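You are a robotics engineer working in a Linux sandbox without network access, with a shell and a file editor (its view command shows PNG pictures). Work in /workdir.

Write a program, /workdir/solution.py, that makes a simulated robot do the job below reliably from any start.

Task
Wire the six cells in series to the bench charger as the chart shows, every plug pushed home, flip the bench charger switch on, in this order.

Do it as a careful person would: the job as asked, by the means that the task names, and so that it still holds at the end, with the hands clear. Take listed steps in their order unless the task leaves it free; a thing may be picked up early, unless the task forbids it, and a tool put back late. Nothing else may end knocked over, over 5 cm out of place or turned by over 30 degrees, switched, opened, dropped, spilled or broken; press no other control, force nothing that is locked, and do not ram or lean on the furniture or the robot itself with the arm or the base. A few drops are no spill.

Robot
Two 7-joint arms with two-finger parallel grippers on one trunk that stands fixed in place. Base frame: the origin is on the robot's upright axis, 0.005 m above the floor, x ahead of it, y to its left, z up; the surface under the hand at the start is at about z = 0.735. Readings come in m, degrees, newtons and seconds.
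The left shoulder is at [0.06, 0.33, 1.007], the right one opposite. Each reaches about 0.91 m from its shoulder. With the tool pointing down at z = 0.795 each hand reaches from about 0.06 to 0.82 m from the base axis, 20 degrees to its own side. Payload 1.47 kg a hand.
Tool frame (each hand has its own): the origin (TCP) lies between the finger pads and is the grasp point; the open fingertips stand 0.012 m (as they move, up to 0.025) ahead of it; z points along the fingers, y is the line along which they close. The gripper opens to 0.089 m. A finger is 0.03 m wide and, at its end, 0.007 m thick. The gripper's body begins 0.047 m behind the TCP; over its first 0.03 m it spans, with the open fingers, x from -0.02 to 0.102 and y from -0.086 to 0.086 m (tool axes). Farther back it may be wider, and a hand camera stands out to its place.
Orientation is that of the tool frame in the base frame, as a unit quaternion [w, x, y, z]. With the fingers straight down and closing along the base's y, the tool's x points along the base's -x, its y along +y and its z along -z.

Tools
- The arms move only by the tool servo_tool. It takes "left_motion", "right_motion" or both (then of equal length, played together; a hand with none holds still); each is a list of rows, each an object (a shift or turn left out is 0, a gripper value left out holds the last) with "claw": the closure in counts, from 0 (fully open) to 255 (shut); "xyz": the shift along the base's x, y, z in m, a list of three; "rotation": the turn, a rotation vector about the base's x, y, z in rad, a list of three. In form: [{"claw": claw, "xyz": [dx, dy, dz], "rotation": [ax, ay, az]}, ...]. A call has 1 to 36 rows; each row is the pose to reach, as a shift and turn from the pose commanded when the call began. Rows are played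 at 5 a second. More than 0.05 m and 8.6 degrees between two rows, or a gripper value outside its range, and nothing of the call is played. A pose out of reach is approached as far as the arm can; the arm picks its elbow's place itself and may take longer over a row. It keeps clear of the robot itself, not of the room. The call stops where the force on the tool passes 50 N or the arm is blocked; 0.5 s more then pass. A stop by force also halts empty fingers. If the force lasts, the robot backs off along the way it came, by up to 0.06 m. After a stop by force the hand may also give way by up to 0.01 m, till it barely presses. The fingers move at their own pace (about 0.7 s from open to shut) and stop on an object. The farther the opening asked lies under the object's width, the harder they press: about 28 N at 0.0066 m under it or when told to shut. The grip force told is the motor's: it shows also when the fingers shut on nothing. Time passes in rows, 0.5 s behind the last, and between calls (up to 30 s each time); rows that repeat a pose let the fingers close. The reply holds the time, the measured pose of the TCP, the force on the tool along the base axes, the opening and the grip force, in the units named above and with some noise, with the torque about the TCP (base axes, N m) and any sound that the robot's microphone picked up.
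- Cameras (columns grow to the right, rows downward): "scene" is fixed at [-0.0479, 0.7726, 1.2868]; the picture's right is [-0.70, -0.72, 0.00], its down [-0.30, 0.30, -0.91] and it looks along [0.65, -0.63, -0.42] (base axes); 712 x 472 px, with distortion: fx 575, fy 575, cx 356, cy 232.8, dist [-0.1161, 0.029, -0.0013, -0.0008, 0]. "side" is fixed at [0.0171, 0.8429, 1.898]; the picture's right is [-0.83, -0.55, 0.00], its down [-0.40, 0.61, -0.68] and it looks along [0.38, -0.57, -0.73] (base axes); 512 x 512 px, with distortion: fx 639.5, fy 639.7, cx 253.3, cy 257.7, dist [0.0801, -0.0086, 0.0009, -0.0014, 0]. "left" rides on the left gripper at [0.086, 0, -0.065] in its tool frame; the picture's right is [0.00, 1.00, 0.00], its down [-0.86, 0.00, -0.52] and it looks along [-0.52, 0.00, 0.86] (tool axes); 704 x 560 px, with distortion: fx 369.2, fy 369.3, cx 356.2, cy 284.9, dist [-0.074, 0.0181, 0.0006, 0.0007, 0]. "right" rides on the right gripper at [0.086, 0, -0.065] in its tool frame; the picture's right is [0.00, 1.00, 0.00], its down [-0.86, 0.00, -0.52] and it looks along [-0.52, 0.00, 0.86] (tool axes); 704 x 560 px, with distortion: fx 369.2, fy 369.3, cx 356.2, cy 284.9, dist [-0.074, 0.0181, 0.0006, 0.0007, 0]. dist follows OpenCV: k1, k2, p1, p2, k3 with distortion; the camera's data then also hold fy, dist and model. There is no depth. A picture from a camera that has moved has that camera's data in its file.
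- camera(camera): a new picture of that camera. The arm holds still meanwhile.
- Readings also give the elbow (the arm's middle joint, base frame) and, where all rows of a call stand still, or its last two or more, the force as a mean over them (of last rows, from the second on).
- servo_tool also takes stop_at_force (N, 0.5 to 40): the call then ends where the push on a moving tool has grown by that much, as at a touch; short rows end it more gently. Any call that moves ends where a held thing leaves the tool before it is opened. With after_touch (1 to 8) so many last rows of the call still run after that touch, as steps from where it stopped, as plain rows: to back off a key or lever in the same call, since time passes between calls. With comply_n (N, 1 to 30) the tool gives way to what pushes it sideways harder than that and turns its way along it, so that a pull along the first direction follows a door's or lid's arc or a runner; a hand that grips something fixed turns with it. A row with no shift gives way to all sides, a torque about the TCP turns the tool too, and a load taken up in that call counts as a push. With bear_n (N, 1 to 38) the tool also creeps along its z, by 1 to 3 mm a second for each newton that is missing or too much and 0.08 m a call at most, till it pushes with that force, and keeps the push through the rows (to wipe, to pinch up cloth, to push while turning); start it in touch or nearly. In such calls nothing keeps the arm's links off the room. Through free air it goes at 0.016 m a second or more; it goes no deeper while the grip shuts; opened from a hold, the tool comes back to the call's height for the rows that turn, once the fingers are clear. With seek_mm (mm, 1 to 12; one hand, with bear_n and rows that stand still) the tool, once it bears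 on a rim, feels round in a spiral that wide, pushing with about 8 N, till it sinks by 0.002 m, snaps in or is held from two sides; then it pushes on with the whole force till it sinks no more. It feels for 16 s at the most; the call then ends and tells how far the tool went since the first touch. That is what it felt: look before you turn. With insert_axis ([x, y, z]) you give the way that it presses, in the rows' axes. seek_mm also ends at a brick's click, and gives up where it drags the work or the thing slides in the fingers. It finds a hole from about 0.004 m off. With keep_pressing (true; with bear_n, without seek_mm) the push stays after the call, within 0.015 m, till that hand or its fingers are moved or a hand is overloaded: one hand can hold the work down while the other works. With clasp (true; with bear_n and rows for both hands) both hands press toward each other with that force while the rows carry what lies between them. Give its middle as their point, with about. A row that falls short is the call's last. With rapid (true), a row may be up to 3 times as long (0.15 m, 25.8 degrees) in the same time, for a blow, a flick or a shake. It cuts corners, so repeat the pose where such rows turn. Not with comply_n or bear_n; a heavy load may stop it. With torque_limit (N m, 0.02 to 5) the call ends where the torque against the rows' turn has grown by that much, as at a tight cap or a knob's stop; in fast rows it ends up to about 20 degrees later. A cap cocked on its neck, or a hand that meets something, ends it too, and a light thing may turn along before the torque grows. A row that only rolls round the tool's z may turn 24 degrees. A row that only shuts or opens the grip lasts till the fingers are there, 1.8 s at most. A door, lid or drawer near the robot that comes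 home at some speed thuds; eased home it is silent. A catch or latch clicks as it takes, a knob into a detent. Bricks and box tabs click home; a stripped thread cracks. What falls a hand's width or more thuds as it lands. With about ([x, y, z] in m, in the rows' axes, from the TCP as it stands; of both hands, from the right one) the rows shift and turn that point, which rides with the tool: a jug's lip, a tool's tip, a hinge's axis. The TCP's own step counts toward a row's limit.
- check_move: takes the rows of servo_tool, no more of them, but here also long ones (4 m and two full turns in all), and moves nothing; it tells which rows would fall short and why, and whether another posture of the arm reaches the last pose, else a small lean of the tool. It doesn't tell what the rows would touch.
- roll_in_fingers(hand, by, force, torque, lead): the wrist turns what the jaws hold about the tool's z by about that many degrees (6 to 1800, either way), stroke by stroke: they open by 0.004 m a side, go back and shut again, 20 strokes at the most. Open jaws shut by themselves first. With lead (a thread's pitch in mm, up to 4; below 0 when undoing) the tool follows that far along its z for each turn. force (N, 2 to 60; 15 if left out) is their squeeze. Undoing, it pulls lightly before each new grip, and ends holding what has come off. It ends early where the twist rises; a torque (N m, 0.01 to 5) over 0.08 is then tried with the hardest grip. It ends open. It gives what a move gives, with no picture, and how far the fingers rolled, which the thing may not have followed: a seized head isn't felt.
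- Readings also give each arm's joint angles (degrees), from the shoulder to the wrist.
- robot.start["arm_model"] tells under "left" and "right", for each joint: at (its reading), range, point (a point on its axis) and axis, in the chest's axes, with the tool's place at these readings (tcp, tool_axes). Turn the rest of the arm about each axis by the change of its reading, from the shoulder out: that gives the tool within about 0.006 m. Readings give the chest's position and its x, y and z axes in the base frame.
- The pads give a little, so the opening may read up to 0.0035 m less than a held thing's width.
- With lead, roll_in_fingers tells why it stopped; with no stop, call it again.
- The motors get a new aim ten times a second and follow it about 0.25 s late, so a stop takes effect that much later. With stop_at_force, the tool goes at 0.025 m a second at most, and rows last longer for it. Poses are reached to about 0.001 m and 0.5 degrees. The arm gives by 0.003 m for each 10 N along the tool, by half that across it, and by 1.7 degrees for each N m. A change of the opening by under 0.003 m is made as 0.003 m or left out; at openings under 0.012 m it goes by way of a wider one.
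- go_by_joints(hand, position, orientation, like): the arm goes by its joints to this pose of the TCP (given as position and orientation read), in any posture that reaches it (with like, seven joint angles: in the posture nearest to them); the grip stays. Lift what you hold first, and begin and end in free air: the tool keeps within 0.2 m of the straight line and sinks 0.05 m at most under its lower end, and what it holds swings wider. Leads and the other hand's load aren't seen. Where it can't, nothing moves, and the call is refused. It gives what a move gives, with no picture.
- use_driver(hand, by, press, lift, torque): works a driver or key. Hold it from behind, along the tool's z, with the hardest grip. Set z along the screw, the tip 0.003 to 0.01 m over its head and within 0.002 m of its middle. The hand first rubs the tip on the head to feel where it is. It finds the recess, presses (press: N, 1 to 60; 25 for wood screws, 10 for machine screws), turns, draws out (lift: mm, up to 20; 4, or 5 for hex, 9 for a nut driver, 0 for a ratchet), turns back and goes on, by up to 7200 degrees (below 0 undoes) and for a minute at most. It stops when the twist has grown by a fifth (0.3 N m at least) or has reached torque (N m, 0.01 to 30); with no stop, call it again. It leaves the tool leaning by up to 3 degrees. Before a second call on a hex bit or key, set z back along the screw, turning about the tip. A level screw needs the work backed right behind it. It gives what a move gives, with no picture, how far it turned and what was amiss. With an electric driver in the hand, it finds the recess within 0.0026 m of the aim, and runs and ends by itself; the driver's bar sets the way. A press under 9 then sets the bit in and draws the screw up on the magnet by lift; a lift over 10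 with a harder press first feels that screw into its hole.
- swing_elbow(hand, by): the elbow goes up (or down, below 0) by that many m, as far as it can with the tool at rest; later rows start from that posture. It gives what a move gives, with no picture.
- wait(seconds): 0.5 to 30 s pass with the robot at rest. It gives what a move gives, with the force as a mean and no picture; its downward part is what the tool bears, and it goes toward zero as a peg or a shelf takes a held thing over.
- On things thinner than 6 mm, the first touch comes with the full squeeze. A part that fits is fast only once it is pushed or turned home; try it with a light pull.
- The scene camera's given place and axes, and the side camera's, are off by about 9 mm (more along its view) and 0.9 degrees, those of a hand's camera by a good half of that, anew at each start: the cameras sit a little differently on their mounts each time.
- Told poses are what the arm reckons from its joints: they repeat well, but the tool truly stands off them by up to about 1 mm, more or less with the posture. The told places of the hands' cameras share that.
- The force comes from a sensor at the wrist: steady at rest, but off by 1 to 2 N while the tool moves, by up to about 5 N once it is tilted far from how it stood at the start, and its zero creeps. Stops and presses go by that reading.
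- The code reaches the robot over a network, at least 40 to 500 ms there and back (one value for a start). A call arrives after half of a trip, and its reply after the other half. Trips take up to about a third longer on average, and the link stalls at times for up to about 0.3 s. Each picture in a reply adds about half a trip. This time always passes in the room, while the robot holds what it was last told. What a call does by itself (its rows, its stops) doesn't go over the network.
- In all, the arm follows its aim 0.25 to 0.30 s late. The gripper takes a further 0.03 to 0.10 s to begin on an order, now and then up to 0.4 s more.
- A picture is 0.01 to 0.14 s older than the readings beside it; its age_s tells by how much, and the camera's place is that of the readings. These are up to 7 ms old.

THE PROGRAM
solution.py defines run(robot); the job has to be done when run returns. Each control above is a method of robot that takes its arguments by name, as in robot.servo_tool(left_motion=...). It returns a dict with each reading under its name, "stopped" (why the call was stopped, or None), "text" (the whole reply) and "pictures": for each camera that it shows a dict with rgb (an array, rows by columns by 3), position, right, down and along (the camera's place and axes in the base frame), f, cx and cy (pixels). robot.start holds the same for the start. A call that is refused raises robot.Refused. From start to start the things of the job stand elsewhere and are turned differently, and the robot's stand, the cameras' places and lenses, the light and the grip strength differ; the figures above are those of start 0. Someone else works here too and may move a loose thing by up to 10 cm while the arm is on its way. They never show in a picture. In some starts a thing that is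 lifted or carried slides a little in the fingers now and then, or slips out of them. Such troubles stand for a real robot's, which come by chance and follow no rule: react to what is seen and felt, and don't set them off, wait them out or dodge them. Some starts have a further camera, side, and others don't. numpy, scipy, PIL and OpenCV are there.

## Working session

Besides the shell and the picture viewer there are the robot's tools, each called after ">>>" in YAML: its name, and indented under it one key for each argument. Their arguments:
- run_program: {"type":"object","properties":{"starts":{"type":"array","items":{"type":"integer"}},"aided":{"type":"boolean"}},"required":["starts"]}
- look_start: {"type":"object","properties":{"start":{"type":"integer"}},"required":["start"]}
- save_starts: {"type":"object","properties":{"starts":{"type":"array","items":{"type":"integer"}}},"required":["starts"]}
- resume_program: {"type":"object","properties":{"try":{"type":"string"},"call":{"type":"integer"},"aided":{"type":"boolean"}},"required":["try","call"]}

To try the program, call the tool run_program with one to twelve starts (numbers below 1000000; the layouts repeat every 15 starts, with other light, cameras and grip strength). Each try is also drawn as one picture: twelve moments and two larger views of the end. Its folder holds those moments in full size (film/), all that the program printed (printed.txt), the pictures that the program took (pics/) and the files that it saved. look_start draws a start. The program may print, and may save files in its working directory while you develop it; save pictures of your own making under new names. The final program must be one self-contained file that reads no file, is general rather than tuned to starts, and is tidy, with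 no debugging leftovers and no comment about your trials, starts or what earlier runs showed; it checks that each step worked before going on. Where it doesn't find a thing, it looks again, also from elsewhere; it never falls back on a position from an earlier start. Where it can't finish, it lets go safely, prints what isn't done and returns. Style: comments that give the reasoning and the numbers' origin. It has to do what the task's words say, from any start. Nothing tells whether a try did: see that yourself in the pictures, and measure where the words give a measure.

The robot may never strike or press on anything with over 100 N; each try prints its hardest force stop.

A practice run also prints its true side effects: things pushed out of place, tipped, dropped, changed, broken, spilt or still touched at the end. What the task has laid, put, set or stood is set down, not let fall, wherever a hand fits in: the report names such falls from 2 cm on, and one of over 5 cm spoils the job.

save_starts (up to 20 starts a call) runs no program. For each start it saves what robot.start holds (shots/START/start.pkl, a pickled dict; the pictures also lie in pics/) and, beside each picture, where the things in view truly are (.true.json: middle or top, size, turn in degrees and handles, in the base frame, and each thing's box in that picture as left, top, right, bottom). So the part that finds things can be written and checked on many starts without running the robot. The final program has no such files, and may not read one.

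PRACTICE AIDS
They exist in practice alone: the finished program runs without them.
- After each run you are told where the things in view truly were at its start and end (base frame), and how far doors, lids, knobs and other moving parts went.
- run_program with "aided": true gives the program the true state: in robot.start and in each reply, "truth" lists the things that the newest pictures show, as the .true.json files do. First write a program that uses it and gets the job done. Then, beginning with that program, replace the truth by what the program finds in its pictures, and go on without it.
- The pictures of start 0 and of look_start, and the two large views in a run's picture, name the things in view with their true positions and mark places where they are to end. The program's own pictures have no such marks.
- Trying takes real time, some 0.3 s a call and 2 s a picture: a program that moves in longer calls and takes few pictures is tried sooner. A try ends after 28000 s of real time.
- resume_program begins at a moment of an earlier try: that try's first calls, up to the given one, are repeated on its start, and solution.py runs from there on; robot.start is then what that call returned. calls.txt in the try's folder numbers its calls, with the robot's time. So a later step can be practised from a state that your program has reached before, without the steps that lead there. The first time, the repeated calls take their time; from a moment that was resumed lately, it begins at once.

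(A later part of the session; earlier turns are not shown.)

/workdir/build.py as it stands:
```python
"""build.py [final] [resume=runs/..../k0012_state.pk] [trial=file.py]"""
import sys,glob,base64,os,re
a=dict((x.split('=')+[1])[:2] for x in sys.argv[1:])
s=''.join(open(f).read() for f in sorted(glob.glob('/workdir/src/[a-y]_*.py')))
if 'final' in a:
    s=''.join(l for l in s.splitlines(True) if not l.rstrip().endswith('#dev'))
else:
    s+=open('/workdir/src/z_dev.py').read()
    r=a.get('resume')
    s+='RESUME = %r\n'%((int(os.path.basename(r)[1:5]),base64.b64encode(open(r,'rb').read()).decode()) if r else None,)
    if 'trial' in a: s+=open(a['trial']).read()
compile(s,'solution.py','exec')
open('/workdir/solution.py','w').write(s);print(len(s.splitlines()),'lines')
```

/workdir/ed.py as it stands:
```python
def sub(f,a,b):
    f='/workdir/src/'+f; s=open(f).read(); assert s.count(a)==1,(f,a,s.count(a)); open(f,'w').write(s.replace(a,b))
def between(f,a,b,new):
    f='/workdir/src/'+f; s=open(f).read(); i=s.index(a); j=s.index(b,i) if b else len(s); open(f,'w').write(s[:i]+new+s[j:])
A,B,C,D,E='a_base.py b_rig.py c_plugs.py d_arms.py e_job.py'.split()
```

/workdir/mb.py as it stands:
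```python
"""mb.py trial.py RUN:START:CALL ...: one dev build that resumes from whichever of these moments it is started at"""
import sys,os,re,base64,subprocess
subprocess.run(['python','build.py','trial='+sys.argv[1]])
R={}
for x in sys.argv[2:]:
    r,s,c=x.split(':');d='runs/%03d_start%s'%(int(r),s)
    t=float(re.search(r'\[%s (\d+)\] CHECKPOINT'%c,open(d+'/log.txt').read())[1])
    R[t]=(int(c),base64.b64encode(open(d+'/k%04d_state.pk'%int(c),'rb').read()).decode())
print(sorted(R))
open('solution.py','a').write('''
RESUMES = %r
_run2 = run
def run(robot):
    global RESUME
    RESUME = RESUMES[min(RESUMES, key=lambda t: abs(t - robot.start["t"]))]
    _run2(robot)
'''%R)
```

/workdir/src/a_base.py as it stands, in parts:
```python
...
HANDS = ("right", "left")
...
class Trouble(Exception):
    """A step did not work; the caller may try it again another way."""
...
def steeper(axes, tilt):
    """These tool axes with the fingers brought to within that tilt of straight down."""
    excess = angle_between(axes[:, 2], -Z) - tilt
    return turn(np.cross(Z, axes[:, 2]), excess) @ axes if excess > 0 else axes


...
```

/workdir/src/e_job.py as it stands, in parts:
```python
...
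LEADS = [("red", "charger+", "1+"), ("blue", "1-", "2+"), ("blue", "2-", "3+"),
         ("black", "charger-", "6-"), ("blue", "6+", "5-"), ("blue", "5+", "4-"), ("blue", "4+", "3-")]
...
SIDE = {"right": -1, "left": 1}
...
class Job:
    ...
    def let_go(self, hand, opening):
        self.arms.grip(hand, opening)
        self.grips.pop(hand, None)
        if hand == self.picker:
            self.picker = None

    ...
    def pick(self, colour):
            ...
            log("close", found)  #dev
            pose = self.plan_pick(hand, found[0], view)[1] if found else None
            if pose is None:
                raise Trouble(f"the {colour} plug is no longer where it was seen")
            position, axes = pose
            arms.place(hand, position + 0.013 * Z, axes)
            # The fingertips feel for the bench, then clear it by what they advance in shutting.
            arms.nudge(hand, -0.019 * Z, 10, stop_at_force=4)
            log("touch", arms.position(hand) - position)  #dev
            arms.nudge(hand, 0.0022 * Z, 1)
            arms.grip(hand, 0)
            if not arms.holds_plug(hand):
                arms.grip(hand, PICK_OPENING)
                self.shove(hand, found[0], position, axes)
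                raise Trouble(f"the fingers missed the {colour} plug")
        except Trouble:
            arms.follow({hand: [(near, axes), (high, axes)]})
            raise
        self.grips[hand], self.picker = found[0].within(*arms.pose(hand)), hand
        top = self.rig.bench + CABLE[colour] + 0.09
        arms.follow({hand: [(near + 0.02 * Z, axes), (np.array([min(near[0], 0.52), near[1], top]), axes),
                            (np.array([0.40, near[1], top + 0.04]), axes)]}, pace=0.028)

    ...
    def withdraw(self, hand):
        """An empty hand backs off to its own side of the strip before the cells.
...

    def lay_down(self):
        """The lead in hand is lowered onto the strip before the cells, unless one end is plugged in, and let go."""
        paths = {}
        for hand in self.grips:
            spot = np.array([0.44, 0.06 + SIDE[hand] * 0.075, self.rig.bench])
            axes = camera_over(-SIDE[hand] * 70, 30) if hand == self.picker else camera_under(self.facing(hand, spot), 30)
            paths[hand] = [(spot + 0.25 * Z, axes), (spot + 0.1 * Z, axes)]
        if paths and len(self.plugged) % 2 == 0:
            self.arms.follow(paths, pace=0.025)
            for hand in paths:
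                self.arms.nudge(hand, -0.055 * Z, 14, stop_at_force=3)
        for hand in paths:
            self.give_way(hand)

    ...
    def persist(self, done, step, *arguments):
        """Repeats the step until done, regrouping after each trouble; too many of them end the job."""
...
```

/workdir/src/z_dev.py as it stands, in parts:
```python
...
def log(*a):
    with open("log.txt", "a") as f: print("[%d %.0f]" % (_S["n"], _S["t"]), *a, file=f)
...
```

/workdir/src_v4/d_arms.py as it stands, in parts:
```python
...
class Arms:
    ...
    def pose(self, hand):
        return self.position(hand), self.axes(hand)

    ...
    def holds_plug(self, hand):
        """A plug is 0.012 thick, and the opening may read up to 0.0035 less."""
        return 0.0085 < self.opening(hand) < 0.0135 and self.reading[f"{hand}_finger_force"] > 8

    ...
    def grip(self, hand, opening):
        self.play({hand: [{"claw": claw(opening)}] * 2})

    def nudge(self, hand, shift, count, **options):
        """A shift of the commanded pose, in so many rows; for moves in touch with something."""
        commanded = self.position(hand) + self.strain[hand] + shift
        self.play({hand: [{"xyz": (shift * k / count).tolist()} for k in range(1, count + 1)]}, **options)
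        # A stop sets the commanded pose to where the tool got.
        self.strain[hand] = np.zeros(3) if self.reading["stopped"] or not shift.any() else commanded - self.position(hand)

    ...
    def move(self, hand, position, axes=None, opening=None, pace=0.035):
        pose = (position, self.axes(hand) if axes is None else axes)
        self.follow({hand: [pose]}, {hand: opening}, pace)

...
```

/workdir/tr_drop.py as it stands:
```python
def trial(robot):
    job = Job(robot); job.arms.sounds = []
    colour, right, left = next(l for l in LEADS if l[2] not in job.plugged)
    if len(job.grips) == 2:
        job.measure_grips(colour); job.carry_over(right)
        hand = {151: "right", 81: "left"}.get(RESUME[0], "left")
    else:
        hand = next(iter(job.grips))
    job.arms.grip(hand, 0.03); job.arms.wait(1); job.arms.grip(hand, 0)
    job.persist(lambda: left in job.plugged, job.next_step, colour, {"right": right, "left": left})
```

```bash
cd /workdir && ls runs | tail -20; cat lg.py; cat sm.py; cat el2.py; for d in runs/031_*; do echo $d; grep -n -E "TROUBLE|STOPPED|CHECKPOINT|touch" $d/log.txt | cut -c1-330 | head -60; done
```

```text
021_start114
021_start115
021_start116
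021_start117
021_start118
021_start119
021_start120
021_start121
021_start122
021_start123
022_start120
023_start120
024_start120
025_start120
026_start120
027_start120
028_start120
029_start120
030_start120
031_start120
import sys,re,glob
d=glob.glob(f'/workdir/runs/{int(sys.argv[1]):03d}_start{sys.argv[2]}')[0]
a,b=(int(sys.argv[3]),int(sys.argv[4])) if len(sys.argv)>4 else (0,99999)
fl=sys.argv[-1] if sys.argv[-1].isalpha() else ''
n=0
for l in open(d+'/log.txt'):
    m=re.match(r'\[(\d+) ',l)
    if m: n=int(m[1])
    if not a<=n<=b: continue
    if '  . ' in l and 'c' not in fl and 'heard' not in l: continue
    if ('CHECKPOINT' in l or 'plans' in l) and 'p' not in fl: continue
    if 'camer' in l and l.rstrip().endswith('[]'): continue
    l=re.sub(r" >> (stops so far|hardest press)[^>]*","",l).replace("it sank and bears again,or is held from two sides","sank").replace("STOPPED stopped in ","STOP ").replace("tool went since the first touch","went")
    if 'j' not in fl: l=re.sub(r' J\[.*?\] e\[.*?\]','',l)
    l=l.replace('; the commanded pose is now the measured one','').replace("the force on the tool changed by as much as was asked; the commanded pose now lies on the row's line,as far along as the tool got",'touch').replace(",'insert_axis': [0,0,-1]",'')
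    print(l.rstrip()[:600])
"""sm.py RUN [START]: one line per step"""
import sys,re,glob,numpy as np
def nums(s): return [float(x) for x in re.findall(r'-?\d+\.\d*(?:e-?\d+)?',s)]
for d in sorted(glob.glob('runs/%03d_start%s'%(int(sys.argv[1]),sys.argv[2] if len(sys.argv)>2 and sys.argv[2].isdigit() else '*'))):
    print('==',d);o='';brief='t' in sys.argv
    for l in open(d+'/log.txt'):
        m=re.match(r'\[(\d+) \d+\] (.*)',l)
        if not m: continue
        n,s=m.groups();s=re.sub(r" >> (stops so far|hardest press)[^>]*","",s);v=nums(s)
        if s.startswith(('TROUBLE','NOTE','REFUSED','Traceback')): o+='\n   !![%s] %s\n   '%(n,s[:170])
        elif 'leant' in s or 'thud' in s or 'passed' in s or 'left the tool' in s or 'hardest' in s: o+='\n   ![%s] %s\n   '%(n,s[max(s.find('STOPPED'),s.find('>>')) if 'STOPPED' not in s else s.find('STOPPED'):][:170])
        elif brief: pass
        elif s.startswith('close'): o+='\n[%s] pick(%.2f,%.2f s%.2f)'%(n,v[0],v[1],v[6]) if v else '\n[%s] pick none'%n
        elif s.startswith('fit'): o+=' [%s]lean%.0f@%.0f s%.2f'%(n,np.degrees(np.arccos(min(v[5],1))),np.degrees(np.arctan2(v[4],v[3])),v[6])
        elif s.startswith('held'): o+=' %s%.0f s%.2f'%(s[5].upper(),v[7],v[6])
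        elif s.startswith('again'): o+=' ag(%.1f,%.1f s%.2f)'%(v[7]*1e3,v[9]*1e3,v[6])
        elif s.startswith('socket'): o+=' [%s]%s(%.1f)'%(n,s.split()[2].replace('charger','c'),np.hypot(*v[:2])*1e3)
        elif s.startswith('entered'): o+=' in%.0f'%(v[0]*1e3)
        elif s.startswith('between'): o+=' b%.0f/%.1f'%(np.linalg.norm(v[7:10])*1e3,v[6])
        elif s.startswith('taut'): o+=' taut%.0f'%(v[0]*1e3)
        elif s.startswith('push '): o+=' %.0f%s'%(v[3],'*' if 'True' in s else '')
        elif s.startswith('pushed'): o+='>%.0f(%.1f,%.1f)'%(v[2]*1e3,v[0]*1e3,v[1]*1e3)
    print(re.sub(r'\n\s*\n','\n',o).strip('\n'))
import sys,re,glob,numpy as np
for r in sys.argv[1:]:
  for d in sorted(glob.glob('runs/%03d_*'%int(r))):
    out=[];rig=None;last=''
    for l in open(d+'/log.txt'):
        if '] rig ' in l: rig=[float(x) for x in re.findall(r'-?\d+\.\d*',l.split('rig')[1])][:4]
        m=re.search(r'^\[(\d+) .*? \. (\w+).*?\| R (\[.*?\]) .*?J(\[.*?\]) e(\[.*?\])',l)
        if m and m[2]!='wait': out.append((eval(m[5]),m[1],m[3],m[4]))
    a=np.radians(rig[3]);f=lambda e:-(e[0]-rig[0])*np.sin(a)+(e[1]-rig[1])*np.cos(a)
    w=min(out,key=lambda o:f(o[0]));print(d[5:],np.round(rig,2),round(f(w[0]),3),*w)
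runs/031_start120
5:[141 223] CHECKPOINT
11:[145 231] TROUBLE the plug slipped out of the right hand
20:[154 245]   . servo {'stop_at_force': 3} 8s | R [0.4409,-0.0146,0.8107] F[0.5,-0.1,0.5] op 0.0028/25 J[52,13,-14,137,-69,12,-85] e[0.14,-0.25,1.28] STOPPED stopped in row 10 (right hand): the force on the tool changed by as much as was asked; the commanded pose now lies on the row's line,as far along as the tool got
24:[157 252] CHECKPOINT
35:[166 268]   . servo {'stop_at_force': 4} 2s | L [0.4161,0.0477,0.7659] F[-0.2,0.1,-0.1] op 0.0253/0 J[27,15,8,143,-34,9,44] e[0.17,0.27,1.28] STOPPED stopped in row 9 (left hand): the force on the tool changed by as much as was asked; the commanded pose now lies on the row's line,as far along as the tool got
36:[166 268] touch [-0.0011 -0.0005 -0.0006]
40:[169 274] CHECKPOINT
62:[183 295] CHECKPOINT
66:[186 302] CHECKPOINT
88:[200 323] CHECKPOINT
90:[202 333]   . servo {'stop_at_force': 3} 15s | R [0.3587,0.0333,0.9684] F[1.2,-0.1,2.0] op 0.0120/28 J[98,-15,-32,144,-85,50,-64] e[0.09,-0.36,1.3] STOPPED stopped in row 24 (right hand): the force on the tool changed by as much as was asked; the commanded pose now lies on the row's line,as far along as the tool got
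95:[205 339] TROUBLE the blue plug sat badly in the right hand
102:[212 346]   . servo  6s | R [0.4095,-0.0835,1.0356] F[0.3,-0.9,0.0] op 0.0405/0 J[90,-40,-39,141,-57,57,-111] e[0.09,-0.48,1.26] STOPPED stopped in row 8 (right hand): the arm was blocked (forearm on something outside); the commanded pose is now the measured one >> the right forearm leant on something,up to 66 N >> hardest p
104:[213 348] TROUBLE a move of the right hand fell short (stopped in row 8 (right hand): the arm was blocked (forearm on something outside); the commanded pose is now the measured one)
111:[220 355]   . servo  5s | R [0.375,-0.0775,1.06] F[0.4,-0.5,-0.1] op 0.0405/0 J[84,-41,-28,142,-53,60,-110] e[0.07,-0.49,1.26] STOPPED stopped in row 6 (right hand): the arm was blocked (forearm on something outside); the commanded pose is now the measured one >> the right forearm leant on something,up to 25 N >> hardest pre
113:[221 357] TROUBLE a move of the right hand fell short (stopped in row 6 (right hand): the arm was blocked (forearm on something outside); the commanded pose is now the measured one)
120:[228 363]   . servo  3s | R [0.3579,-0.0821,1.0943] F[-0.3,-0.7,-0.3] op 0.0405/0 J[86,-44,-25,139,-49,68,-113] e[0.07,-0.5,1.25] STOPPED stopped in row 6 (right hand): the arm was blocked (forearm on something outside); the commanded pose is now the measured one >> the right forearm leant on something,up to 78 N >> hardest 
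122:[229 365] TROUBLE a move of the right hand fell short (stopped in row 6 (right hand): the arm was blocked (forearm on something outside); the commanded pose is now the measured one)
128:[235 370]   . servo  4s | R [0.366,-0.0875,1.0938] F[0.4,-0.5,-0.1] op 0.0405/0 J[86,-44,-26,138,-48,68,-115] e[0.07,-0.5,1.25] STOPPED stopped in row 6 (right hand): the arm was blocked (forearm on something outside); the commanded pose is now the measured one >> the right forearm leant on something,up to 101 N >> hardest p
129:[236 371]   . servo  2s | R [0.3608,-0.0845,1.0943] F[0.5,-0.6,0.0] op 0.0405/0 J[86,-44,-25,138,-48,68,-114] e[0.07,-0.5,1.25] STOPPED stopped in row 3 (right hand): the arm was blocked (forearm on something outside); the commanded pose is now the measured one >> the right forearm leant on something,up to 35 N >> hardest pr
130:[236 371] TROUBLE a move of the right hand fell short (stopped in row 6 (right hand): the arm was blocked (forearm on something outside); the commanded pose is now the measured one)
136:[242 376]   . servo  4s | R [0.3899,-0.1042,1.0932] F[0.4,-1.2,0.2] op 0.0405/0 J[80,-40,-27,135,-42,66,-125] e[0.06,-0.49,1.26] STOPPED stopped in row 4 (right hand): the arm was blocked (forearm on something outside); the commanded pose is now the measured one >> the right forearm leant on something,up to 77 N >> hardest p
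138:[243 377] TROUBLE a move of the right hand fell short (stopped in row 4 (right hand): the arm was blocked (forearm on something outside); the commanded pose is now the measured one)
145:[249 382] CHECKPOINT
167:[263 401] CHECKPOINT
195:[279 427] CHECKPOINT
202:[284 434]   . servo {'stop_at_force': 9} 6s | L [0.6667,0.0841,0.8834] F[-0.5,-0.4,0.0] op 0.0115/28 J[7,27,13,106,51,26,94] e[0.24,0.3,1.25] STOPPED stopped in row 8 (left hand): the force on the tool changed by as much as was asked; the commanded pose now lies on the row's line,as far along as the tool got >> hardest press
204:[285 437]   . servo {'bear_n': 10,'seek_mm': 3,'insert_axis': [0,0,-1]} 9s | L [0.666,0.0843,0.8713] F[0.2,-0.7,0.0] op 0.0115/28 J[6,28,14,106,53,25,91] e[0.24,0.3,1.24] STOPPED stopped in row 2 (left hand): it sank and bears again,or is held from two sides; the commanded pose is now the measured one >> the left tool went s
```

```bash
cd /workdir && python lg.py 31 120 195 216 cj | cut -c1-300; cat elb.py; grep -n "withdraw\|give_way" src/*.py
```

```text
[195 317]   . servo  4s | L [0.3745,0.1514,0.9571] F[-0.1,-0.6,0.0] op 0.0697/0 J[10,-38,8,162,55,41,95] e[-0.08,0.35,1.27]
[196 317] hanging Plug([0.4115 0.0868 0.9214], [0. 0. 1.], 0.88) guess [0.4008 0.0969 0.9382]
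[196 317] fit Plug([0.4009 0.1049 0.9244], [0.031 0.007 0.999], 1.00) from Plug([0.4011 0.106  0.9233], [0. 0. 1.], 0.00)
[197 319]   . servo  3s | L [0.3809,0.146,0.9588] F[-0.4,-0.3,-0.1] op 0.0396/0 J[10,-37,10,161,55,39,97] e[-0.07,0.35,1.27]
[198 321]   . servo  3s | L [0.3967,0.114,0.958] F[-0.2,-0.2,0.1] op 0.0396/0 J[12,-30,13,156,58,35,98] e[-0.04,0.34,1.29]
[199 321] hanging Plug([0.4014 0.1049 0.9234], [0. 0. 1.], 0.89) guess [0.4014 0.105  0.9394]
[199 321] between Plug([0.4008 0.1052 0.9244], [ 0.043 -0.016  0.999], 0.98) moved [ 0.0001 -0.0001 -0.    ]
[200 323]   . servo  2s | L [0.3968,0.1141,0.958] F[-0.2,-0.3,0.1] op 0.0115/28 J[12,-30,13,156,58,35,98] e[-0.04,0.34,1.29]
[201 327]   . servo  10s | R [0.3707,0.0387,0.9994] F[0.5,-0.7,0.0] op 0.0120/28 J[98,-17,-32,141,-82,51,-70] e[0.09,-0.37,1.3] | L [0.4587,0.0818,1.1778] F[-0.4,0.5,-0.1] op 0.0115/28 J[10,3,27,79,-10,99,96] e[0.12,0.29,1.3]
[202 333]   . servo {'stop_at_force': 3} 15s | R [0.3587,0.0333,0.9684] F[1.2,-0.1,2.0] op 0.0120/28 J[98,-15,-32,144,-85,50,-64] e[0.09,-0.36,1.3] STOP row 24 (right hand): touch
[202 333] taut 0.21384064121702737
[203 335]   . servo  6s | R [0.4269,0.0479,0.9983] F[0.4,-0.2,-0.5] op 0.0120/27 J[94,-9,-37,134,-83,41,-72] e[0.09,-0.33,1.3]
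[204 337]   . servo  3s | R [0.4267,0.0479,0.9983] F[0.3,-0.2,-0.3] op 0.0497/0 J[94,-9,-37,134,-83,41,-72] e[0.09,-0.33,1.3]
[205 339]   . servo  3s | R [0.3579,0.0352,0.9992] F[0.4,-0.3,0.0] op 0.0497/0 J[98,-19,-30,142,-81,53,-70] e[0.09,-0.38,1.3]
[205 339] TROUBLE the blue plug sat badly in the right hand
[209 340]   . wait {'seconds': 0.5} 1s | R [0.358,0.0352,0.9991] F[0.4,-0.4,0.2] op 0.0497/0 J[98,-19,-30,142,-81,53,-70] e[0.09,-0.38,1.3] | L [0.4583,0.0818,1.1768] F[-0.5,0.5,0.0] op 0.0115/28 J[10,3,27,79,-10,99,96] e[0.12,0.3,1.3]
[210 341]   . servo  1s | R [0.358,0.0352,0.9991] F[0.4,-0.3,0.2] op 0.0405/0 J[98,-19,-30,142,-81,53,-70] e[0.09,-0.38,1.3]
[211 343]   . servo  2s | R [0.3174,0.0279,1.0278] F[0.2,-0.3,0.1] op 0.0405/0 J[99,-26,-23,144,-75,61,-72] e[0.09,-0.41,1.29]
[212 346]   . servo  6s | R [0.4095,-0.0835,1.0356] F[0.3,-0.9,0.0] op 0.0405/0 J[90,-40,-39,141,-57,57,-111] e[0.09,-0.48,1.26] STOP row 8 (right hand): the arm was blocked (forearm on something outside) >> the right forearm leant on something,up to 66 N>> stops so far: 1
[213 348]   . servo  4s | R [0.3383,0.002,1.0285] F[0.5,-0.5,0.2] op 0.0405/0 J[91,-30,-23,145,-70,56,-81] e[0.08,-0.43,1.29]>> stops so far: 1
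[213 348] TROUBLE a move of the right hand fell short (stopped in row 8 (right hand): the arm was blocked (forearm on something outside))
import sys,re,glob
for d in sorted(glob.glob('runs/%03d_*'%int(sys.argv[1]))):
    out=[]
    for l in open(d+'/log.txt'):
        m=re.search(r'^\[(\d+) .*? \. (\w+).*?\| R (\[.*?\]) .*?J(\[.*?\]) e(\[.*?\])',l)
        if m and eval(m[5])[1]<float(sys.argv[2]) and m[2]!='wait': out.append('  %s %s %s J%s e%s'%m.groups())
    print(d,len(out));print('\n'.join(out[:int(sys.argv[3]) if len(sys.argv)>3 else 8]))
src/e_job.py:550:    def withdraw(self, hand):
src/e_job.py:560:    def give_way(self, hand):
src/e_job.py:561:        """The hand opens and withdraws; one that is low first draws back along its fingers."""
src/e_job.py:566:        self.withdraw(hand)
src/e_job.py:580:            self.give_way(hand)
src/e_job.py:590:                self.give_way(hand)
src/e_job.py:601:                self.withdraw(hand)
```

View /workdir/start0/pics/000_side.png

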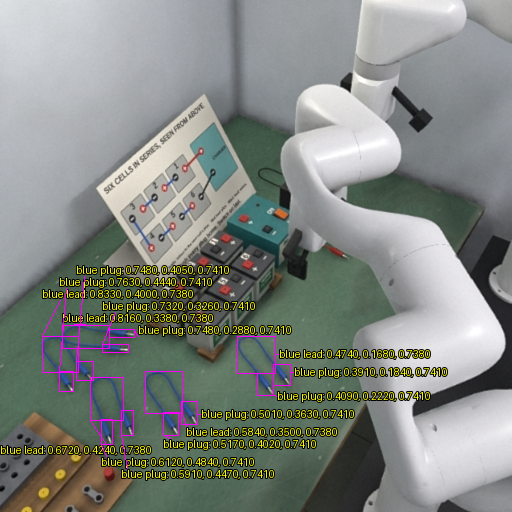

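```bash
cd /workdir && python - <<'EOF'
from ed import *
between(E,'    def withdraw(self, hand):','    def lay_down(self):','''    def waiting_pose(self, hand):
        """Where an empty hand backs off to: its own side of the strip before the cells.

        The fingers point steeply down, as the arm would else fold and stick its elbow out sideways.
        """
        position, axes = self.arms.pose(hand)
        side = SIDE[hand] * np.clip(SIDE[hand] * position[1], 0.2, 0.36)
        height = self.rig.bench + np.clip(position[2] - self.rig.bench, 0.3, 0.4)
        return np.array([0.5, side, height]), steeper(axes, 12)

    def give_way(self, hand):
        """The hand opens and backs off; one that is low first draws back along its fingers."""
        self.let_go(hand, 0.04)
        position, axes = self.arms.pose(hand)
        if position[2] < self.rig.bench + 0.34:
            back = position - max(0.05, self.rig.bench + 0.2 - position[2]) * axes[:, 2]
            back[0] = max(back[0], min(position[0], 0.37))
            self.arms.move(hand, back)
        # Near the trunk a straight move throws the folded arm's elbow out toward the wall.
        go = self.arms.move if position[0] > 0.52 else self.arms.swing
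        go(hand, *self.waiting_pose(hand))

''')
sub(E,'                self.withdraw(hand)\n','                self.arms.move(hand, *self.waiting_pose(hand))\n')
sub(E,'''            log("touch", arms.position(hand) - position)  #dev
            arms.nudge(hand, 0.0022 * Z, 1)
            arms.grip(hand, 0)
            if not arms.holds_plug(hand):
''','''            log("touch", arms.position(hand) - position)  #dev
            on_bench = arms.position(hand)[2] < position[2] + 0.003     # else on a cable, which is 0.004 thick
            arms.nudge(hand, 0.0022 * Z, 1)
            if on_bench:
                arms.grip(hand, 0)
            if not arms.holds_plug(hand):
''')
EOF
python mb.py tr_drop.py 21:120:137
```

```text
1525 lines
[218.0]
```

>>> resume_program:
  try: "021_start120"
  call: 137

```text
start 120: the program ran to its end; ended at 367 s after 92 calls; force stops 0; side effects: none; picture: runs/032_start120/film.png
truly, at the start (base frame, m): blue lead middle [0.474, 0.168, 0.74]; blue plug middle [0.409, 0.222, 0.743], turned -115.0 degrees; blue plug middle [0.391, 0.184, 0.743], turned -115.0 degrees; blue lead middle [0.584, 0.35, 0.74]; blue plug middle [0.517, 0.402, 0.743], turned -113.0 degrees; blue plug middle [0.501, 0.363, 0.743], turned -113.0 degrees; blue lead middle [0.672, 0.424, 0.74]; blue plug middle [0.612, 0.484, 0.743], turned -120.0 degrees; blue plug middle [0.591, 0.447, 0.743], turned -120.0 degrees; blue lead middle [0.816, 0.338, 0.74]; blue plug middle [0.732, 0.326, 0.743], turned -67.0 degrees; blue plug middle [0.748, 0.288, 0.743], turned -67.0 degrees; blue lead middle [0.833, 0.4, 0.74]; blue plug middle [0.763, 0.444, 0.743], turned -109.0 degrees; blue plug middle [0.748, 0.405, 0.743], turned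 -105.0 degrees; red lead middle [0.566, -0.226, 0.74]
truly, at the end (base frame, m): blue lead middle [0.502, 0.003, 0.753]; blue plug middle [0.455, -0.006, 0.743], turned 39.0 degrees; blue plug middle [0.414, 0.047, 0.743], turned 67.0 degrees; blue lead middle [0.672, 0.055, 0.926]; blue plug middle [0.672, 0.028, 0.844], turned 80.0 degrees; blue plug middle [0.672, 0.076, 0.844], turned 77.0 degrees; blue lead middle [0.672, 0.424, 0.74]; blue plug middle [0.612, 0.484, 0.743], turned -120.0 degrees; blue plug middle [0.591, 0.447, 0.743], turned -120.0 degrees; blue lead middle [0.816, 0.338, 0.74]; blue plug middle [0.732, 0.326, 0.743], turned -67.0 degrees; blue plug middle [0.748, 0.288, 0.743], turned -67.0 degrees; blue lead middle [0.833, 0.4, 0.74]; blue plug middle [0.763, 0.444, 0.743], turned -109.0 degrees; blue plug middle [0.748, 0.405, 0.743], turned -105.0 degrees; red lead middle [0.728, -0.054, 0.865]
calls 229 sim 366.5 real 321
```

```bash
cd /workdir && python lg.py 32 120 137 185 cjp | cut -c1-260; python el2.py 32
```

```text
[138 219]   . wait {'seconds': 0.5} 2s | R [0.4201,0.0358,0.9879] F[0.5,-0.4,0.4] op 0.0115/29 J[55,-8,-2,135,-60,33,-92] e[0.07,-0.32,1.3] | L [0.4706,0.3155,1.0282] F[-0.5,-0.1,0.1] op 0.0497/0 J[17,-14,-14,120,-3,73,-66] e[0.05,0.35,1.3]
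[139 220]   . servo  4s | R [0.4201,0.0359,0.9878] F[0.5,-0.5,0.0] op 0.0297/0 J[55,-8,-2,135,-60,33,-92] e[0.07,-0.32,1.3]
[140 221]   . wait {'seconds': 1} 6s | R [0.4201,0.0359,0.9878] F[0.5,-0.5,0.1] op 0.0297/0 J[55,-8,-2,135,-60,33,-92] e[0.07,-0.32,1.3] | L [0.4706,0.3156,1.0282] F[-0.4,-0.1,0.1] op 0.0497/0 J[17,-14,-14,120,-3,73,-66] e[0.05,0.35,1.3]
[141 223]   . servo  4s | R [0.4202,0.0359,0.9878] F[0.6,-0.4,0.4] op 0.0028/26 J[55,-8,-2,135,-60,33,-92] e[0.07,-0.32,1.3]
[141 223] CHECKPOINT
[142 226]   . servo  8s | R [0.4056,0.0573,1.1228] F[0.3,-0.7,-0.3] op 0.0028/26 J[57,18,-14,67,8,102,-156] e[0.15,-0.22,1.27]
[143 230]   . go_by  9s | L [0.4147,0.177,0.9619] F[-0.4,-0.8,-0.3] op 0.0497/0 J[7,-25,0,150,49,51,80] e[-0.02,0.34,1.29]
[144 231]   . servo  4s | L [0.4144,0.177,0.9623] F[-0.3,-0.6,-0.4] op 0.0883/0 J[7,-25,0,150,49,51,80] e[-0.02,0.34,1.29]
[145 231] hanging Plug([0.4268 0.073  0.8882], [0. 0. 1.], 0.90) guess [0.44   0.07   0.9285]
[145 231] TROUBLE the plug slipped out of the right hand
[149 234]   . wait {'seconds': 0.5} 3s | R [0.4057,0.0574,1.1229] F[0.1,-0.7,-0.3] op 0.0028/26 J[57,18,-14,67,8,102,-156] e[0.15,-0.22,1.27] | L [0.4144,0.177,0.9623] F[-0.2,-0.6,-0.5] op 0.0883/0 J[7,-25,0,150,49,51,80] e[-0.02,0.34,1.29]
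[150 235]   . servo  3s | L [0.4144,0.177,0.9623] F[-0.2,-0.6,-0.4] op 0.0400/0 J[7,-25,0,150,49,51,80] e[-0.02,0.34,1.29]
[151 237]   . servo  5s | L [0.407,0.2082,1.0014] F[-0.3,-0.6,-0.3] op 0.0400/0 J[5,-30,-5,147,42,60,84] e[-0.04,0.34,1.29]
[152 238]   . go_by  4s | L [0.5002,0.2082,1.038] F[-0.6,-0.2,0.1] op 0.0400/0 J[9,-9,1,116,12,68,110] e[0.07,0.33,1.3]
[153 242]   . servo  11s | R [0.4406,-0.015,0.8389] F[0.6,-0.6,0.1] op 0.0028/25 J[51,8,-12,139,-60,15,-94] e[0.12,-0.27,1.29]
[154 245]   . servo {'stop_at_force': 3} 9s | R [0.4406,-0.0147,0.8106] F[0.3,-0.4,0.4] op 0.0032/26 J[52,12,-14,137,-69,12,-85] e[0.14,-0.25,1.28] STOP row 10 (right hand): touch
[155 246]   . servo  3s | R [0.4406,-0.0147,0.8106] F[0.3,-0.4,0.1] op 0.0400/0 J[52,12,-14,137,-69,12,-85] e[0.14,-0.25,1.28]
[156 248]   . servo  2s | R [0.3773,-0.0249,0.9216] F[0.2,-0.3,0.2] op 0.0400/0 J[56,-14,-7,147,-44,30,-106] e[0.05,-0.35,1.3]
[157 251]   . go_by  2s | R [0.5003,-0.1997,1.0387] F[0.2,-0.6,0.3] op 0.0400/0 J[18,-13,-1,122,-2,59,-172] e[0.05,-0.33,1.3]
[157 251] CHECKPOINT
[158 253]   . go_by  3s | L [0.4495,0.2758,1.0499] F[-0.3,0.9,0.0] op 0.0400/0 J[9,-38,1,147,-6,43,13] e[-0.08,0.35,1.27]
[159 255]   . servo  1s | L [0.4496,0.2758,1.0504] F[-0.1,0.8,-0.1] op 0.0883/0 J[9,-38,1,147,-6,43,13] e[-0.08,0.35,1.27]
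[160 255] plans [(0.53, Plug([0.7386 0.407  0.7445], [ 0.961 -0.276  0.   ], 0.91)), (0.3, Plug([0.5823 0.4529 0.7445], [ 0.848 -0.53   0.   ], 0.90)), (0.32, Plug([0.7233 0.3208 0.7445], [0.914 0.407 0.   ], 0.89)), (0.61, Plug([0.6043 0.4889 0.7445], [ 0.848
[161 259]   . servo  3s | L [0.5053,0.3602,0.8281] F[-0.3,0.1,0.3] op 0.0255/0 J[12,8,-15,132,3,40,-30] e[0.15,0.32,1.29]
[162 259] close [Plug([0.4893 0.368  0.7445], [ 0.914 -0.407  0.   ], 0.93)]
[163 261]   . servo  2s | L [0.503,0.3619,0.7764] F[-0.4,0.1,0.1] op 0.0255/0 J[10,15,-14,134,7,31,-33] e[0.19,0.32,1.28]
[164 263]   . servo {'stop_at_force': 4} 2s | L [0.5041,0.3624,0.763] F[-0.4,0.1,0.6] op 0.0255/0 J[10,17,-13,134,8,29,-34] e[0.2,0.32,1.27] STOP row 10 (left hand): touch
[164 263] touch [ 0.0011  0.0005 -0.0005]
[165 264]   . servo  1s | L [0.5038,0.3624,0.7648] F[-0.2,0.1,0.2] op 0.0255/0 J[10,17,-14,134,8,29,-33] e[0.19,0.32,1.27]
[166 266]   . servo  2s | L [0.5039,0.3624,0.7648] F[-0.3,0.1,0.1] op 0.0120/28 J[10,17,-13,134,8,29,-33] e[0.19,0.32,1.27]
[167 270]   . servo  11s | L [0.3996,0.3605,1.0786] F[-0.1,0.3,-0.2] op 0.0120/28 J[10,-27,-11,124,-5,83,-24] e[-0.03,0.36,1.29]
[167 270] CHECKPOINT
[168 274]   . servo  9s | L [0.3964,0.0953,1.1989] F[-0.1,0.0,-0.2] op 0.0120/28 J[22,-25,7,109,8,77,-16] e[-0.02,0.35,1.29]
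[169 276]   . go_by  4s | R [0.3288,0.0543,1.0177] F[0.3,-0.1,0.0] op 0.0400/0 J[63,-11,6,129,-44,57,-86] e[0.05,-0.33,1.3]
[170 278]   . servo  2s | R [0.3289,0.0542,1.0174] F[0.5,-0.2,0.0] op 0.0888/0 J[63,-11,6,129,-44,57,-86] e[0.05,-0.33,1.3]
[171 278] hanging Plug([0.4854 0.0444 0.9705], [-0.005 -0.104  0.995], 0.84) guess [0.44   0.05   0.9835]
[172 280]   . wait {'seconds': 0.5} 2s | R [0.3289,0.0542,1.0175] F[0.6,-0.1,0.1] op 0.0888/0 J[63,-11,6,129,-44,57,-86] e[0.05,-0.33,1.3] | L [0.3963,0.0953,1.1988] F[-0.5,0.0,-0.4] op 0.0120/28 J[22,-25,7,109,8,77,-16] e[-0.02,0.35,1.29]
[173 280] hanging Plug([0.4854 0.0444 0.9705], [-0.005 -0.104  0.995], 0.85) guess [0.44   0.05   0.9835]
[174 282]   . servo  3s | R [0.4282,0.0613,1.004] F[0.3,-0.3,0.3] op 0.0697/0 J[58,5,3,112,-45,62,-80] e[0.1,-0.26,1.29]
[175 282] hanging Plug([0.477  0.042  0.9719], [-0.033 -0.099  0.995], 0.87) guess [0.4854 0.0428 0.9854]
[176 285]   . servo  4s | R [0.4166,0.0303,1.006] F[0.6,-0.3,0.1] op 0.0697/0 J[59,-11,-7,133,-48,37,-103] e[0.06,-0.34,1.3]
[177 285] hanging Plug([0.4679 0.0479 0.9723], [ 0.016 -0.103  0.995], 0.84) guess [0.4765 0.0405 0.9868]
[177 285] fit Plug([0.4653 0.0478 0.973 ], [ 0.026 -0.14   0.99 ], 1.00) from Plug([0.4636 0.047  0.9725], [-0.009 -0.108  0.994], 0.00)
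[178 287]   . servo  2s | R [0.4209,0.0372,1.0067] F[0.6,-0.5,-0.1] op 0.0396/0 J[59,-9,-7,132,-48,37,-104] e[0.07,-0.33,1.3]
[179 289]   . servo  2s | R [0.4553,0.0431,1.0062] F[0.5,-0.4,0.1] op 0.0396/0 J[58,-4,-9,127,-46,34,-107] e[0.08,-0.31,1.3]
[180 289] hanging Plug([0.4701 0.048  0.9706], [ 0.017 -0.103  0.995], 0.87) guess [0.4657 0.0457 0.9878]
[180 289] between Plug([0.4652 0.0478 0.9727], [ 0.043 -0.136  0.99 ], 1.00) moved [ 0.0002  0.     -0.0003]
[181 291]   . servo  3s | R [0.455,0.043,1.0063] F[0.3,-0.5,0.1] op 0.0120/28 J[58,-4,-9,127,-46,34,-108] e[0.08,-0.31,1.3]
[181 291] CHECKPOINT
[182 294]   . servo  9s | R [0.4201,0.0429,0.989] F[0.5,-0.4,0.0] op 0.0120/28 J[58,-7,-6,132,-49,34,-101] e[0.07,-0.32,1.3] | L [0.4895,0.1934,0.988] F[-0.6,0.1,0.3] op 0.0120/28 J[20,-5,-3,119,0,66,-52] e[0.09,0.32,1.3]
[183 295]   . servo  3s | L [0.4895,0.1933,0.9881] F[-0.4,0.0,0.4] op 0.0497/0 J[20,-5,-3,119,0,66,-52] e[0.09,0.32,1.3]
[184 298]   . servo  5s | L [0.4704,0.323,1.0286] F[-0.5,0.0,-0.1] op 0.0497/0 J[13,-14,-11,121,-3,72,-67] e[0.04,0.34,1.3]
[184 298] CHECKPOINT
[185 301]   . servo  7s | R [0.4061,0.0574,1.1225] F[0.2,-0.7,-0.5] op 0.0120/28 J[55,18,-12,67,7,103,-155] e[0.15,-0.22,1.27]Traceback (most recent call last):
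  File "/workdir/el2.py", line 9, in <module>
    a=np.radians(rig[3]);f=lambda e:-(e[0]-rig[0])*np.sin(a)+(e[1]-rig[1])*np.cos(a)
                 ~~~^^^
TypeError: 'NoneType' object is not subscriptable
```

View /workdir/runs/032_start120/film.png

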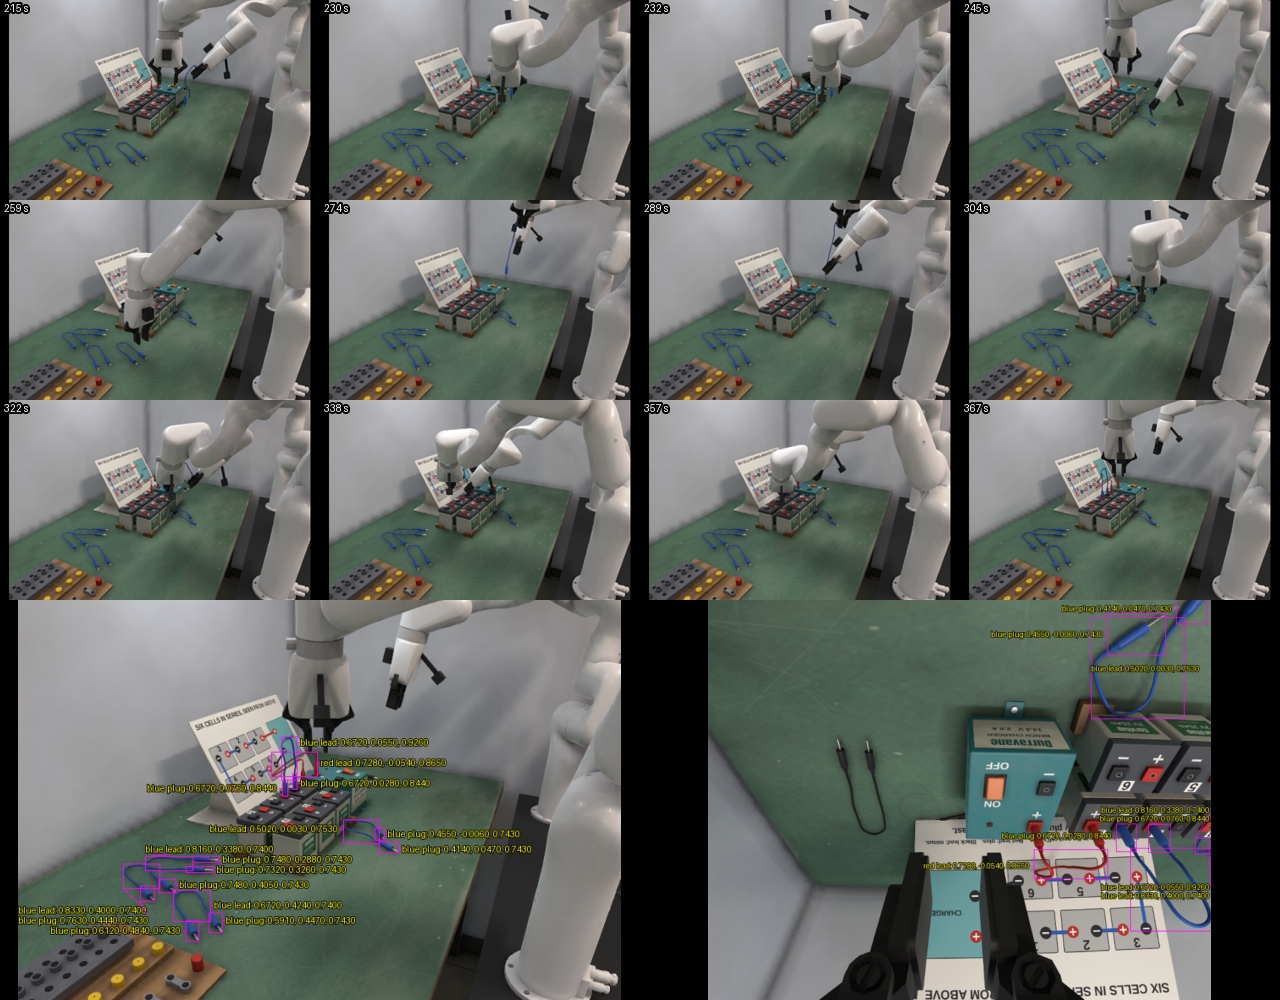

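```bash
cd /workdir && cat tr_str.py tr_one.py; python sm.py 21 122 | grep -v sought; grep CHECKPOINT runs/021_start122/log.txt | tr '\n' ' '
```

```text
def snap(job):
    keep("trouble", [job.arms.look(hand) for hand in HANDS] + [job.arms.robot.camera(camera="scene")["pictures"]["scene"]["rgb"]])
def relax(job, hand, colour, force):
    a = job.arms; holder = OTHER[hand]; grip = job.grips[holder]; own = job.grips[hand]
    station = job.station(hand, colour)
    axes = camera_under({"right": 20, "left": -120}[holder], -8)
    tail = axes @ grip.tail
    out, down = 0.07 - 0.04 * tail[2], CABLE[colour] + 0.008 - 0.065 * tail[2]
    position = station - out * unit(tail * [1, 1, 0]) + down * Z - axes @ grip.middle
    ax = camera_under(job.facing(hand, station), min(angle_between(own.tail, -Z), 55))
    p = station - ax @ own.middle
    side = SIDE[hand] * 0.05 * Y
    a.follow({holder: [(position - side, axes), (position, axes)], hand: [(p + side + 0.05 * Z, ax), (p, ax)]})
    snap(job)
    if force:
        a.nudge(hand, -0.07 * Z, 24, stop_at_force=force)
        log("taut", np.linalg.norm(own.placed(*a.pose(hand)).at(0.04) - grip.placed(*a.pose(holder)).at(0.04)))
        a.wait(1)
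        snap(job)
        a.move(hand, p, ax, pace=0.01)
    job.let_go(hand, 0.05)
    a.move(hand, p - 0.05 * unit(ax[:, 2] * [1, 1, 0]))
    plug = job.measure_hanging(hand, colour, job.await_rest(hand, colour, station))
    snap(job)
    a.move(hand, *job.taking_pose(hand, plug, back=0.035), opening=0.04)
    a.move(hand, *job.taking_pose(hand, plug), pace=0.015)
    a.grip(hand, 0); job.grips[hand] = PLUGGING_GRIP
    job.measure_grips(colour)
def trial(robot):
    job = Job(robot)
    job.measure_grips(COL)
    relax(job, "left", COL, 0)
    relax(job, "right", COL, 3)
    relax(job, "left", COL, 3)
    relax(job, "right", COL, 0)
COL = "red"
def trial(robot):
    job = Job(robot); job.arms.sounds = []
    colour, right, left = next(l for l in LEADS if l[2] not in job.plugged)
    job.persist(lambda: left in job.plugged, job.next_step, colour, {"right": right, "left": left})
== runs/021_start122
[37] pick(0.55,-0.29 s0.97) [53]lean3@61 s1.00 b0/1.0 [78]lean11@-50 s0.98 b1/0.9 R38 s0.86 L39 s0.89 ag(1.0,-0.8 s1.00) [88]c+(0.2) in9 3 9 8* 12* 18*>19(-0.7,0.2) ag(0.2,0.1 s0.97) [100]1+(0.5) in2
    1 6 13 17 20 22 21* 25*>19(0.1,-0.8)
[121] pick(0.47,0.36 s0.89) [136]lean8@-110 s0.98 b1/1.0 [153]lean9@-42 s0.96 b0/1.0 R38 s0.97 L41 s0.89 ag(1.4,-1.2 s0.92) [163]1-(0.6) in9 3 9 10 12* 16*>18(-0.2,-0.2) ag(0.3,-0.1 s0.97) [175]2+(0.6) in2
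    1 7 14 18 21 21* 24*>19(0.1,-0.6)
[196] pick(0.54,0.28 s0.88) [211]lean8@-25 s0.91 b0/0.9 [228]lean19@5 s0.98 b0/1.0 R40 s1.00 L40 s0.97 ag(0.9,-0.6 s0.92) [238]2-(0.4) in7 5 11 15 14* 16*>19(-0.3,-0.1) ag(0.5,-0.3 s1.00) [250]3+(0.6) in2
    2 8 12 16 16* 19*>18(0.5,-1.3)
[268] pick(0.38,-0.27 s0.91) [283]lean12@-56 s0.94 b12/1.0 b3/1.0 [302]lean12@-14 s1.00 b0/0.9 taut324 [321]lean18@56 s0.94 b1/1.0 R44 s1.00 L39 s0.75 ag(0.3,0.3 s0.88) [331]c-(0.5) in9
   !![337] NOTE afresh 0.008490048493708269
    -0 11 16 16* 20*>18(-0.7,-0.1) ag(-0.0,-0.1 s1.00) [347]6-(0.5) in7 6 12 17 20 18* 23*>19(0.2,-0.7)
[365] pick(0.66,0.41 s0.90) [380]lean4@88 s0.85 b2/1.0 [397]lean11@42 s1.00 b8/1.0 b3/1.0
   !![405] TROUBLE a move of the right and left hand fell short (out of reach)
    R39 s0.97 L44 s0.94 ag(0.2,0.1 s0.94) [416]6+(0.4) in7 6 13 19 18* 22*>19(-0.7,-0.3) ag(1.1,1.5 s0.71) [430]5-(0.3) in10
   !![438] NOTE afresh 0.009851265019088618
    0 8 8* 10* 15*>19(-0.1,0.0)
[452] pick(0.74,0.28 s0.91) [467]lean9@-23 s1.00 b1/1.0 [484]lean11@-21 s0.74 b1/1.0 R38 s0.90 L41 s0.86 ag(1.5,-1.0 s0.84) [494]5+(0.4) in6 6 13 18 16* 20*>18(-1.2,0.0) ag(-0.2,-0.1 s0.83) [508]4-(0.5) in10 2 8 8* 12* 18*>19(0.2,-0.5)
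[529] pick(0.76,0.38 s0.90) [544]lean9@-26 s0.91 b1/1.0 [561]lean12@-15 s0.96 b0/1.0 R39 s0.90 L41 s0.76 ag(0.8,-0.5 s0.62) [571]4+(0.7) in7 5 9 14 12* 16*>19(-0.6,-0.0) ag(0.2,0.3 s0.93) [583]3-(0.5) in8 4 9 12 13* 17*>19(0.1,-0.8)
[0 0] CHECKPOINT [32 43] CHECKPOINT [43 68] CHECKPOINT [57 88] CHECKPOINT [60 96] CHECKPOINT [82 134] CHECKPOINT [97 158] CHECKPOINT [116 190] CHECKPOINT [126 209] CHECKPOINT [140 230] CHECKPOINT [143 237] CHECKPOINT [157 259] CHECKPOINT [172 282] CHECKPOINT [191 315] CHECKPOINT [201 334] CHECKPOINT [215 356] CHECKPOINT [218 363] CHECKPOINT [232 385] CHECKPOINT [247 408] CHECKPOINT [263 436] CHECKPOINT [273 457] CHECKPOINT [289 480] CHECKPOINT [292 487] CHECKPOINT [306 509] CHECKPOINT [311 524] CHECKPOINT [325 542] CHECKPOINT [344 571] CHECKPOINT [360 596] CHECKPOINT [370 616] CHECKPOINT [384 638] CHECKPOINT [387 645] CHECKPOINT [403 669] CHECKPOINT [409 675] CHECKPOINT [427 702] CHECKPOINT [447 733] CHECKPOINT [457 754] CHECKPOINT [471 774] CHECKPOINT [474 782] CHECKPOINT [488 803] CHECKPOINT [505 829] CHECKPOINT [521 856] CHECKPOINT [534 880] CHECKPOINT [548 902] CHECKPOINT [551 909] CHECKPOINT [565 931] CHECKPOINT [580 954] CHECKPOINT [594 978] CHECKPOINT 
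```

```bash
cd /workdir && cat > tr_faults.py <<'EOF'
def trial(robot):
    job = Job(robot); job.arms.sounds = []
    colour, right, left = next(l for l in LEADS if l[2] not in job.plugged)
    def once(name, hands, after=False):
        real = getattr(job, name); todo = list(hands)
        def f(hand, *a):
            if hand in todo:
                todo.remove(hand)
                if after: real(hand, *a)
                raise Trouble("forced " + name + " " + hand)
            return real(hand, *a)
        setattr(job, name, f)
    for hand in HANDS:
        job.grips[hand].score = 0
    once("await_rest", ["right", "left"]); once("follow_plug", ["right", "left"]); once("aim", ["right", "left"], True)
    job.persist(lambda: left in job.plugged, job.next_step, colour, {"right": right, "left": left})
EOF
python mb.py tr_faults.py 21:122:157 21:122:306
```

```text
1531 lines
[259.0, 509.0]
```

>>> resume_program:
  try: "021_start122"
  call: 157

```text
start 122: the program ran to its end; ended at 260 s after 1 calls; force stops 0; side effects: st link2 a is still touched; st link2 b is still touched; picture: runs/033_start122/film.png
truly, at the start (base frame, m): blue lead middle [0.64, 0.281, 0.746]; blue plug middle [0.556, 0.286, 0.749], turned -79.0 degrees; blue plug middle [0.563, 0.245, 0.749], turned -79.0 degrees; blue lead middle [0.568, 0.355, 0.746]; blue plug middle [0.497, 0.4, 0.749], turned -108.0 degrees; blue plug middle [0.484, 0.36, 0.749], turned -108.0 degrees; blue lead middle [0.742, 0.384, 0.746]; blue plug middle [0.693, 0.434, 0.749], turned -126.0 degrees; blue plug middle [0.669, 0.4, 0.749], turned -126.0 degrees; blue lead middle [0.811, 0.221, 0.746]; blue plug middle [0.747, 0.277, 0.749], turned -116.0 degrees; blue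 plug middle [0.728, 0.239, 0.749], turned -116.0 degrees; blue lead middle [0.856, 0.378, 0.746]; blue plug middle [0.772, 0.372, 0.749], turned -71.0 degrees; blue plug middle [0.785, 0.332, 0.749], turned -72.0 degrees; red lead middle [0.669, -0.264, 0.745]
truly, at the end (base frame, m): blue lead middle [0.64, 0.281, 0.746]; blue plug middle [0.556, 0.286, 0.749], turned -79.0 degrees; blue plug middle [0.563, 0.245, 0.749], turned -79.0 degrees; blue lead middle [0.434, 0.098, 1.064]; blue plug middle [0.397, 0.054, 1.103], turned 82.0 degrees; blue plug middle [0.427, 0.093, 0.938], turned 83.0 degrees; blue lead middle [0.742, 0.384, 0.746]; blue plug middle [0.693, 0.434, 0.749], turned -126.0 degrees; blue plug middle [0.669, 0.4, 0.749], turned -126.0 degrees; blue lead middle [0.811, 0.221, 0.746]; blue plug middle [0.747, 0.277, 0.749], turned -116.0 degrees; blue plug middle [0.728, 0.239, 0.749], turned -116.0 degrees; blue lead middle [0.856, 0.378, 0.746]; blue plug middle [0.772, 0.372, 0.749], turned -71.0 degrees; blue plug middle [0.785, 0.332, 0.749], turned -72.0 degrees; red lead middle [0.734, -0.102, 0.875]
AttributeError: Can't get local object 'trial.<locals>.once.<locals>.f'
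calls 158 sim 260.1 real 486
```

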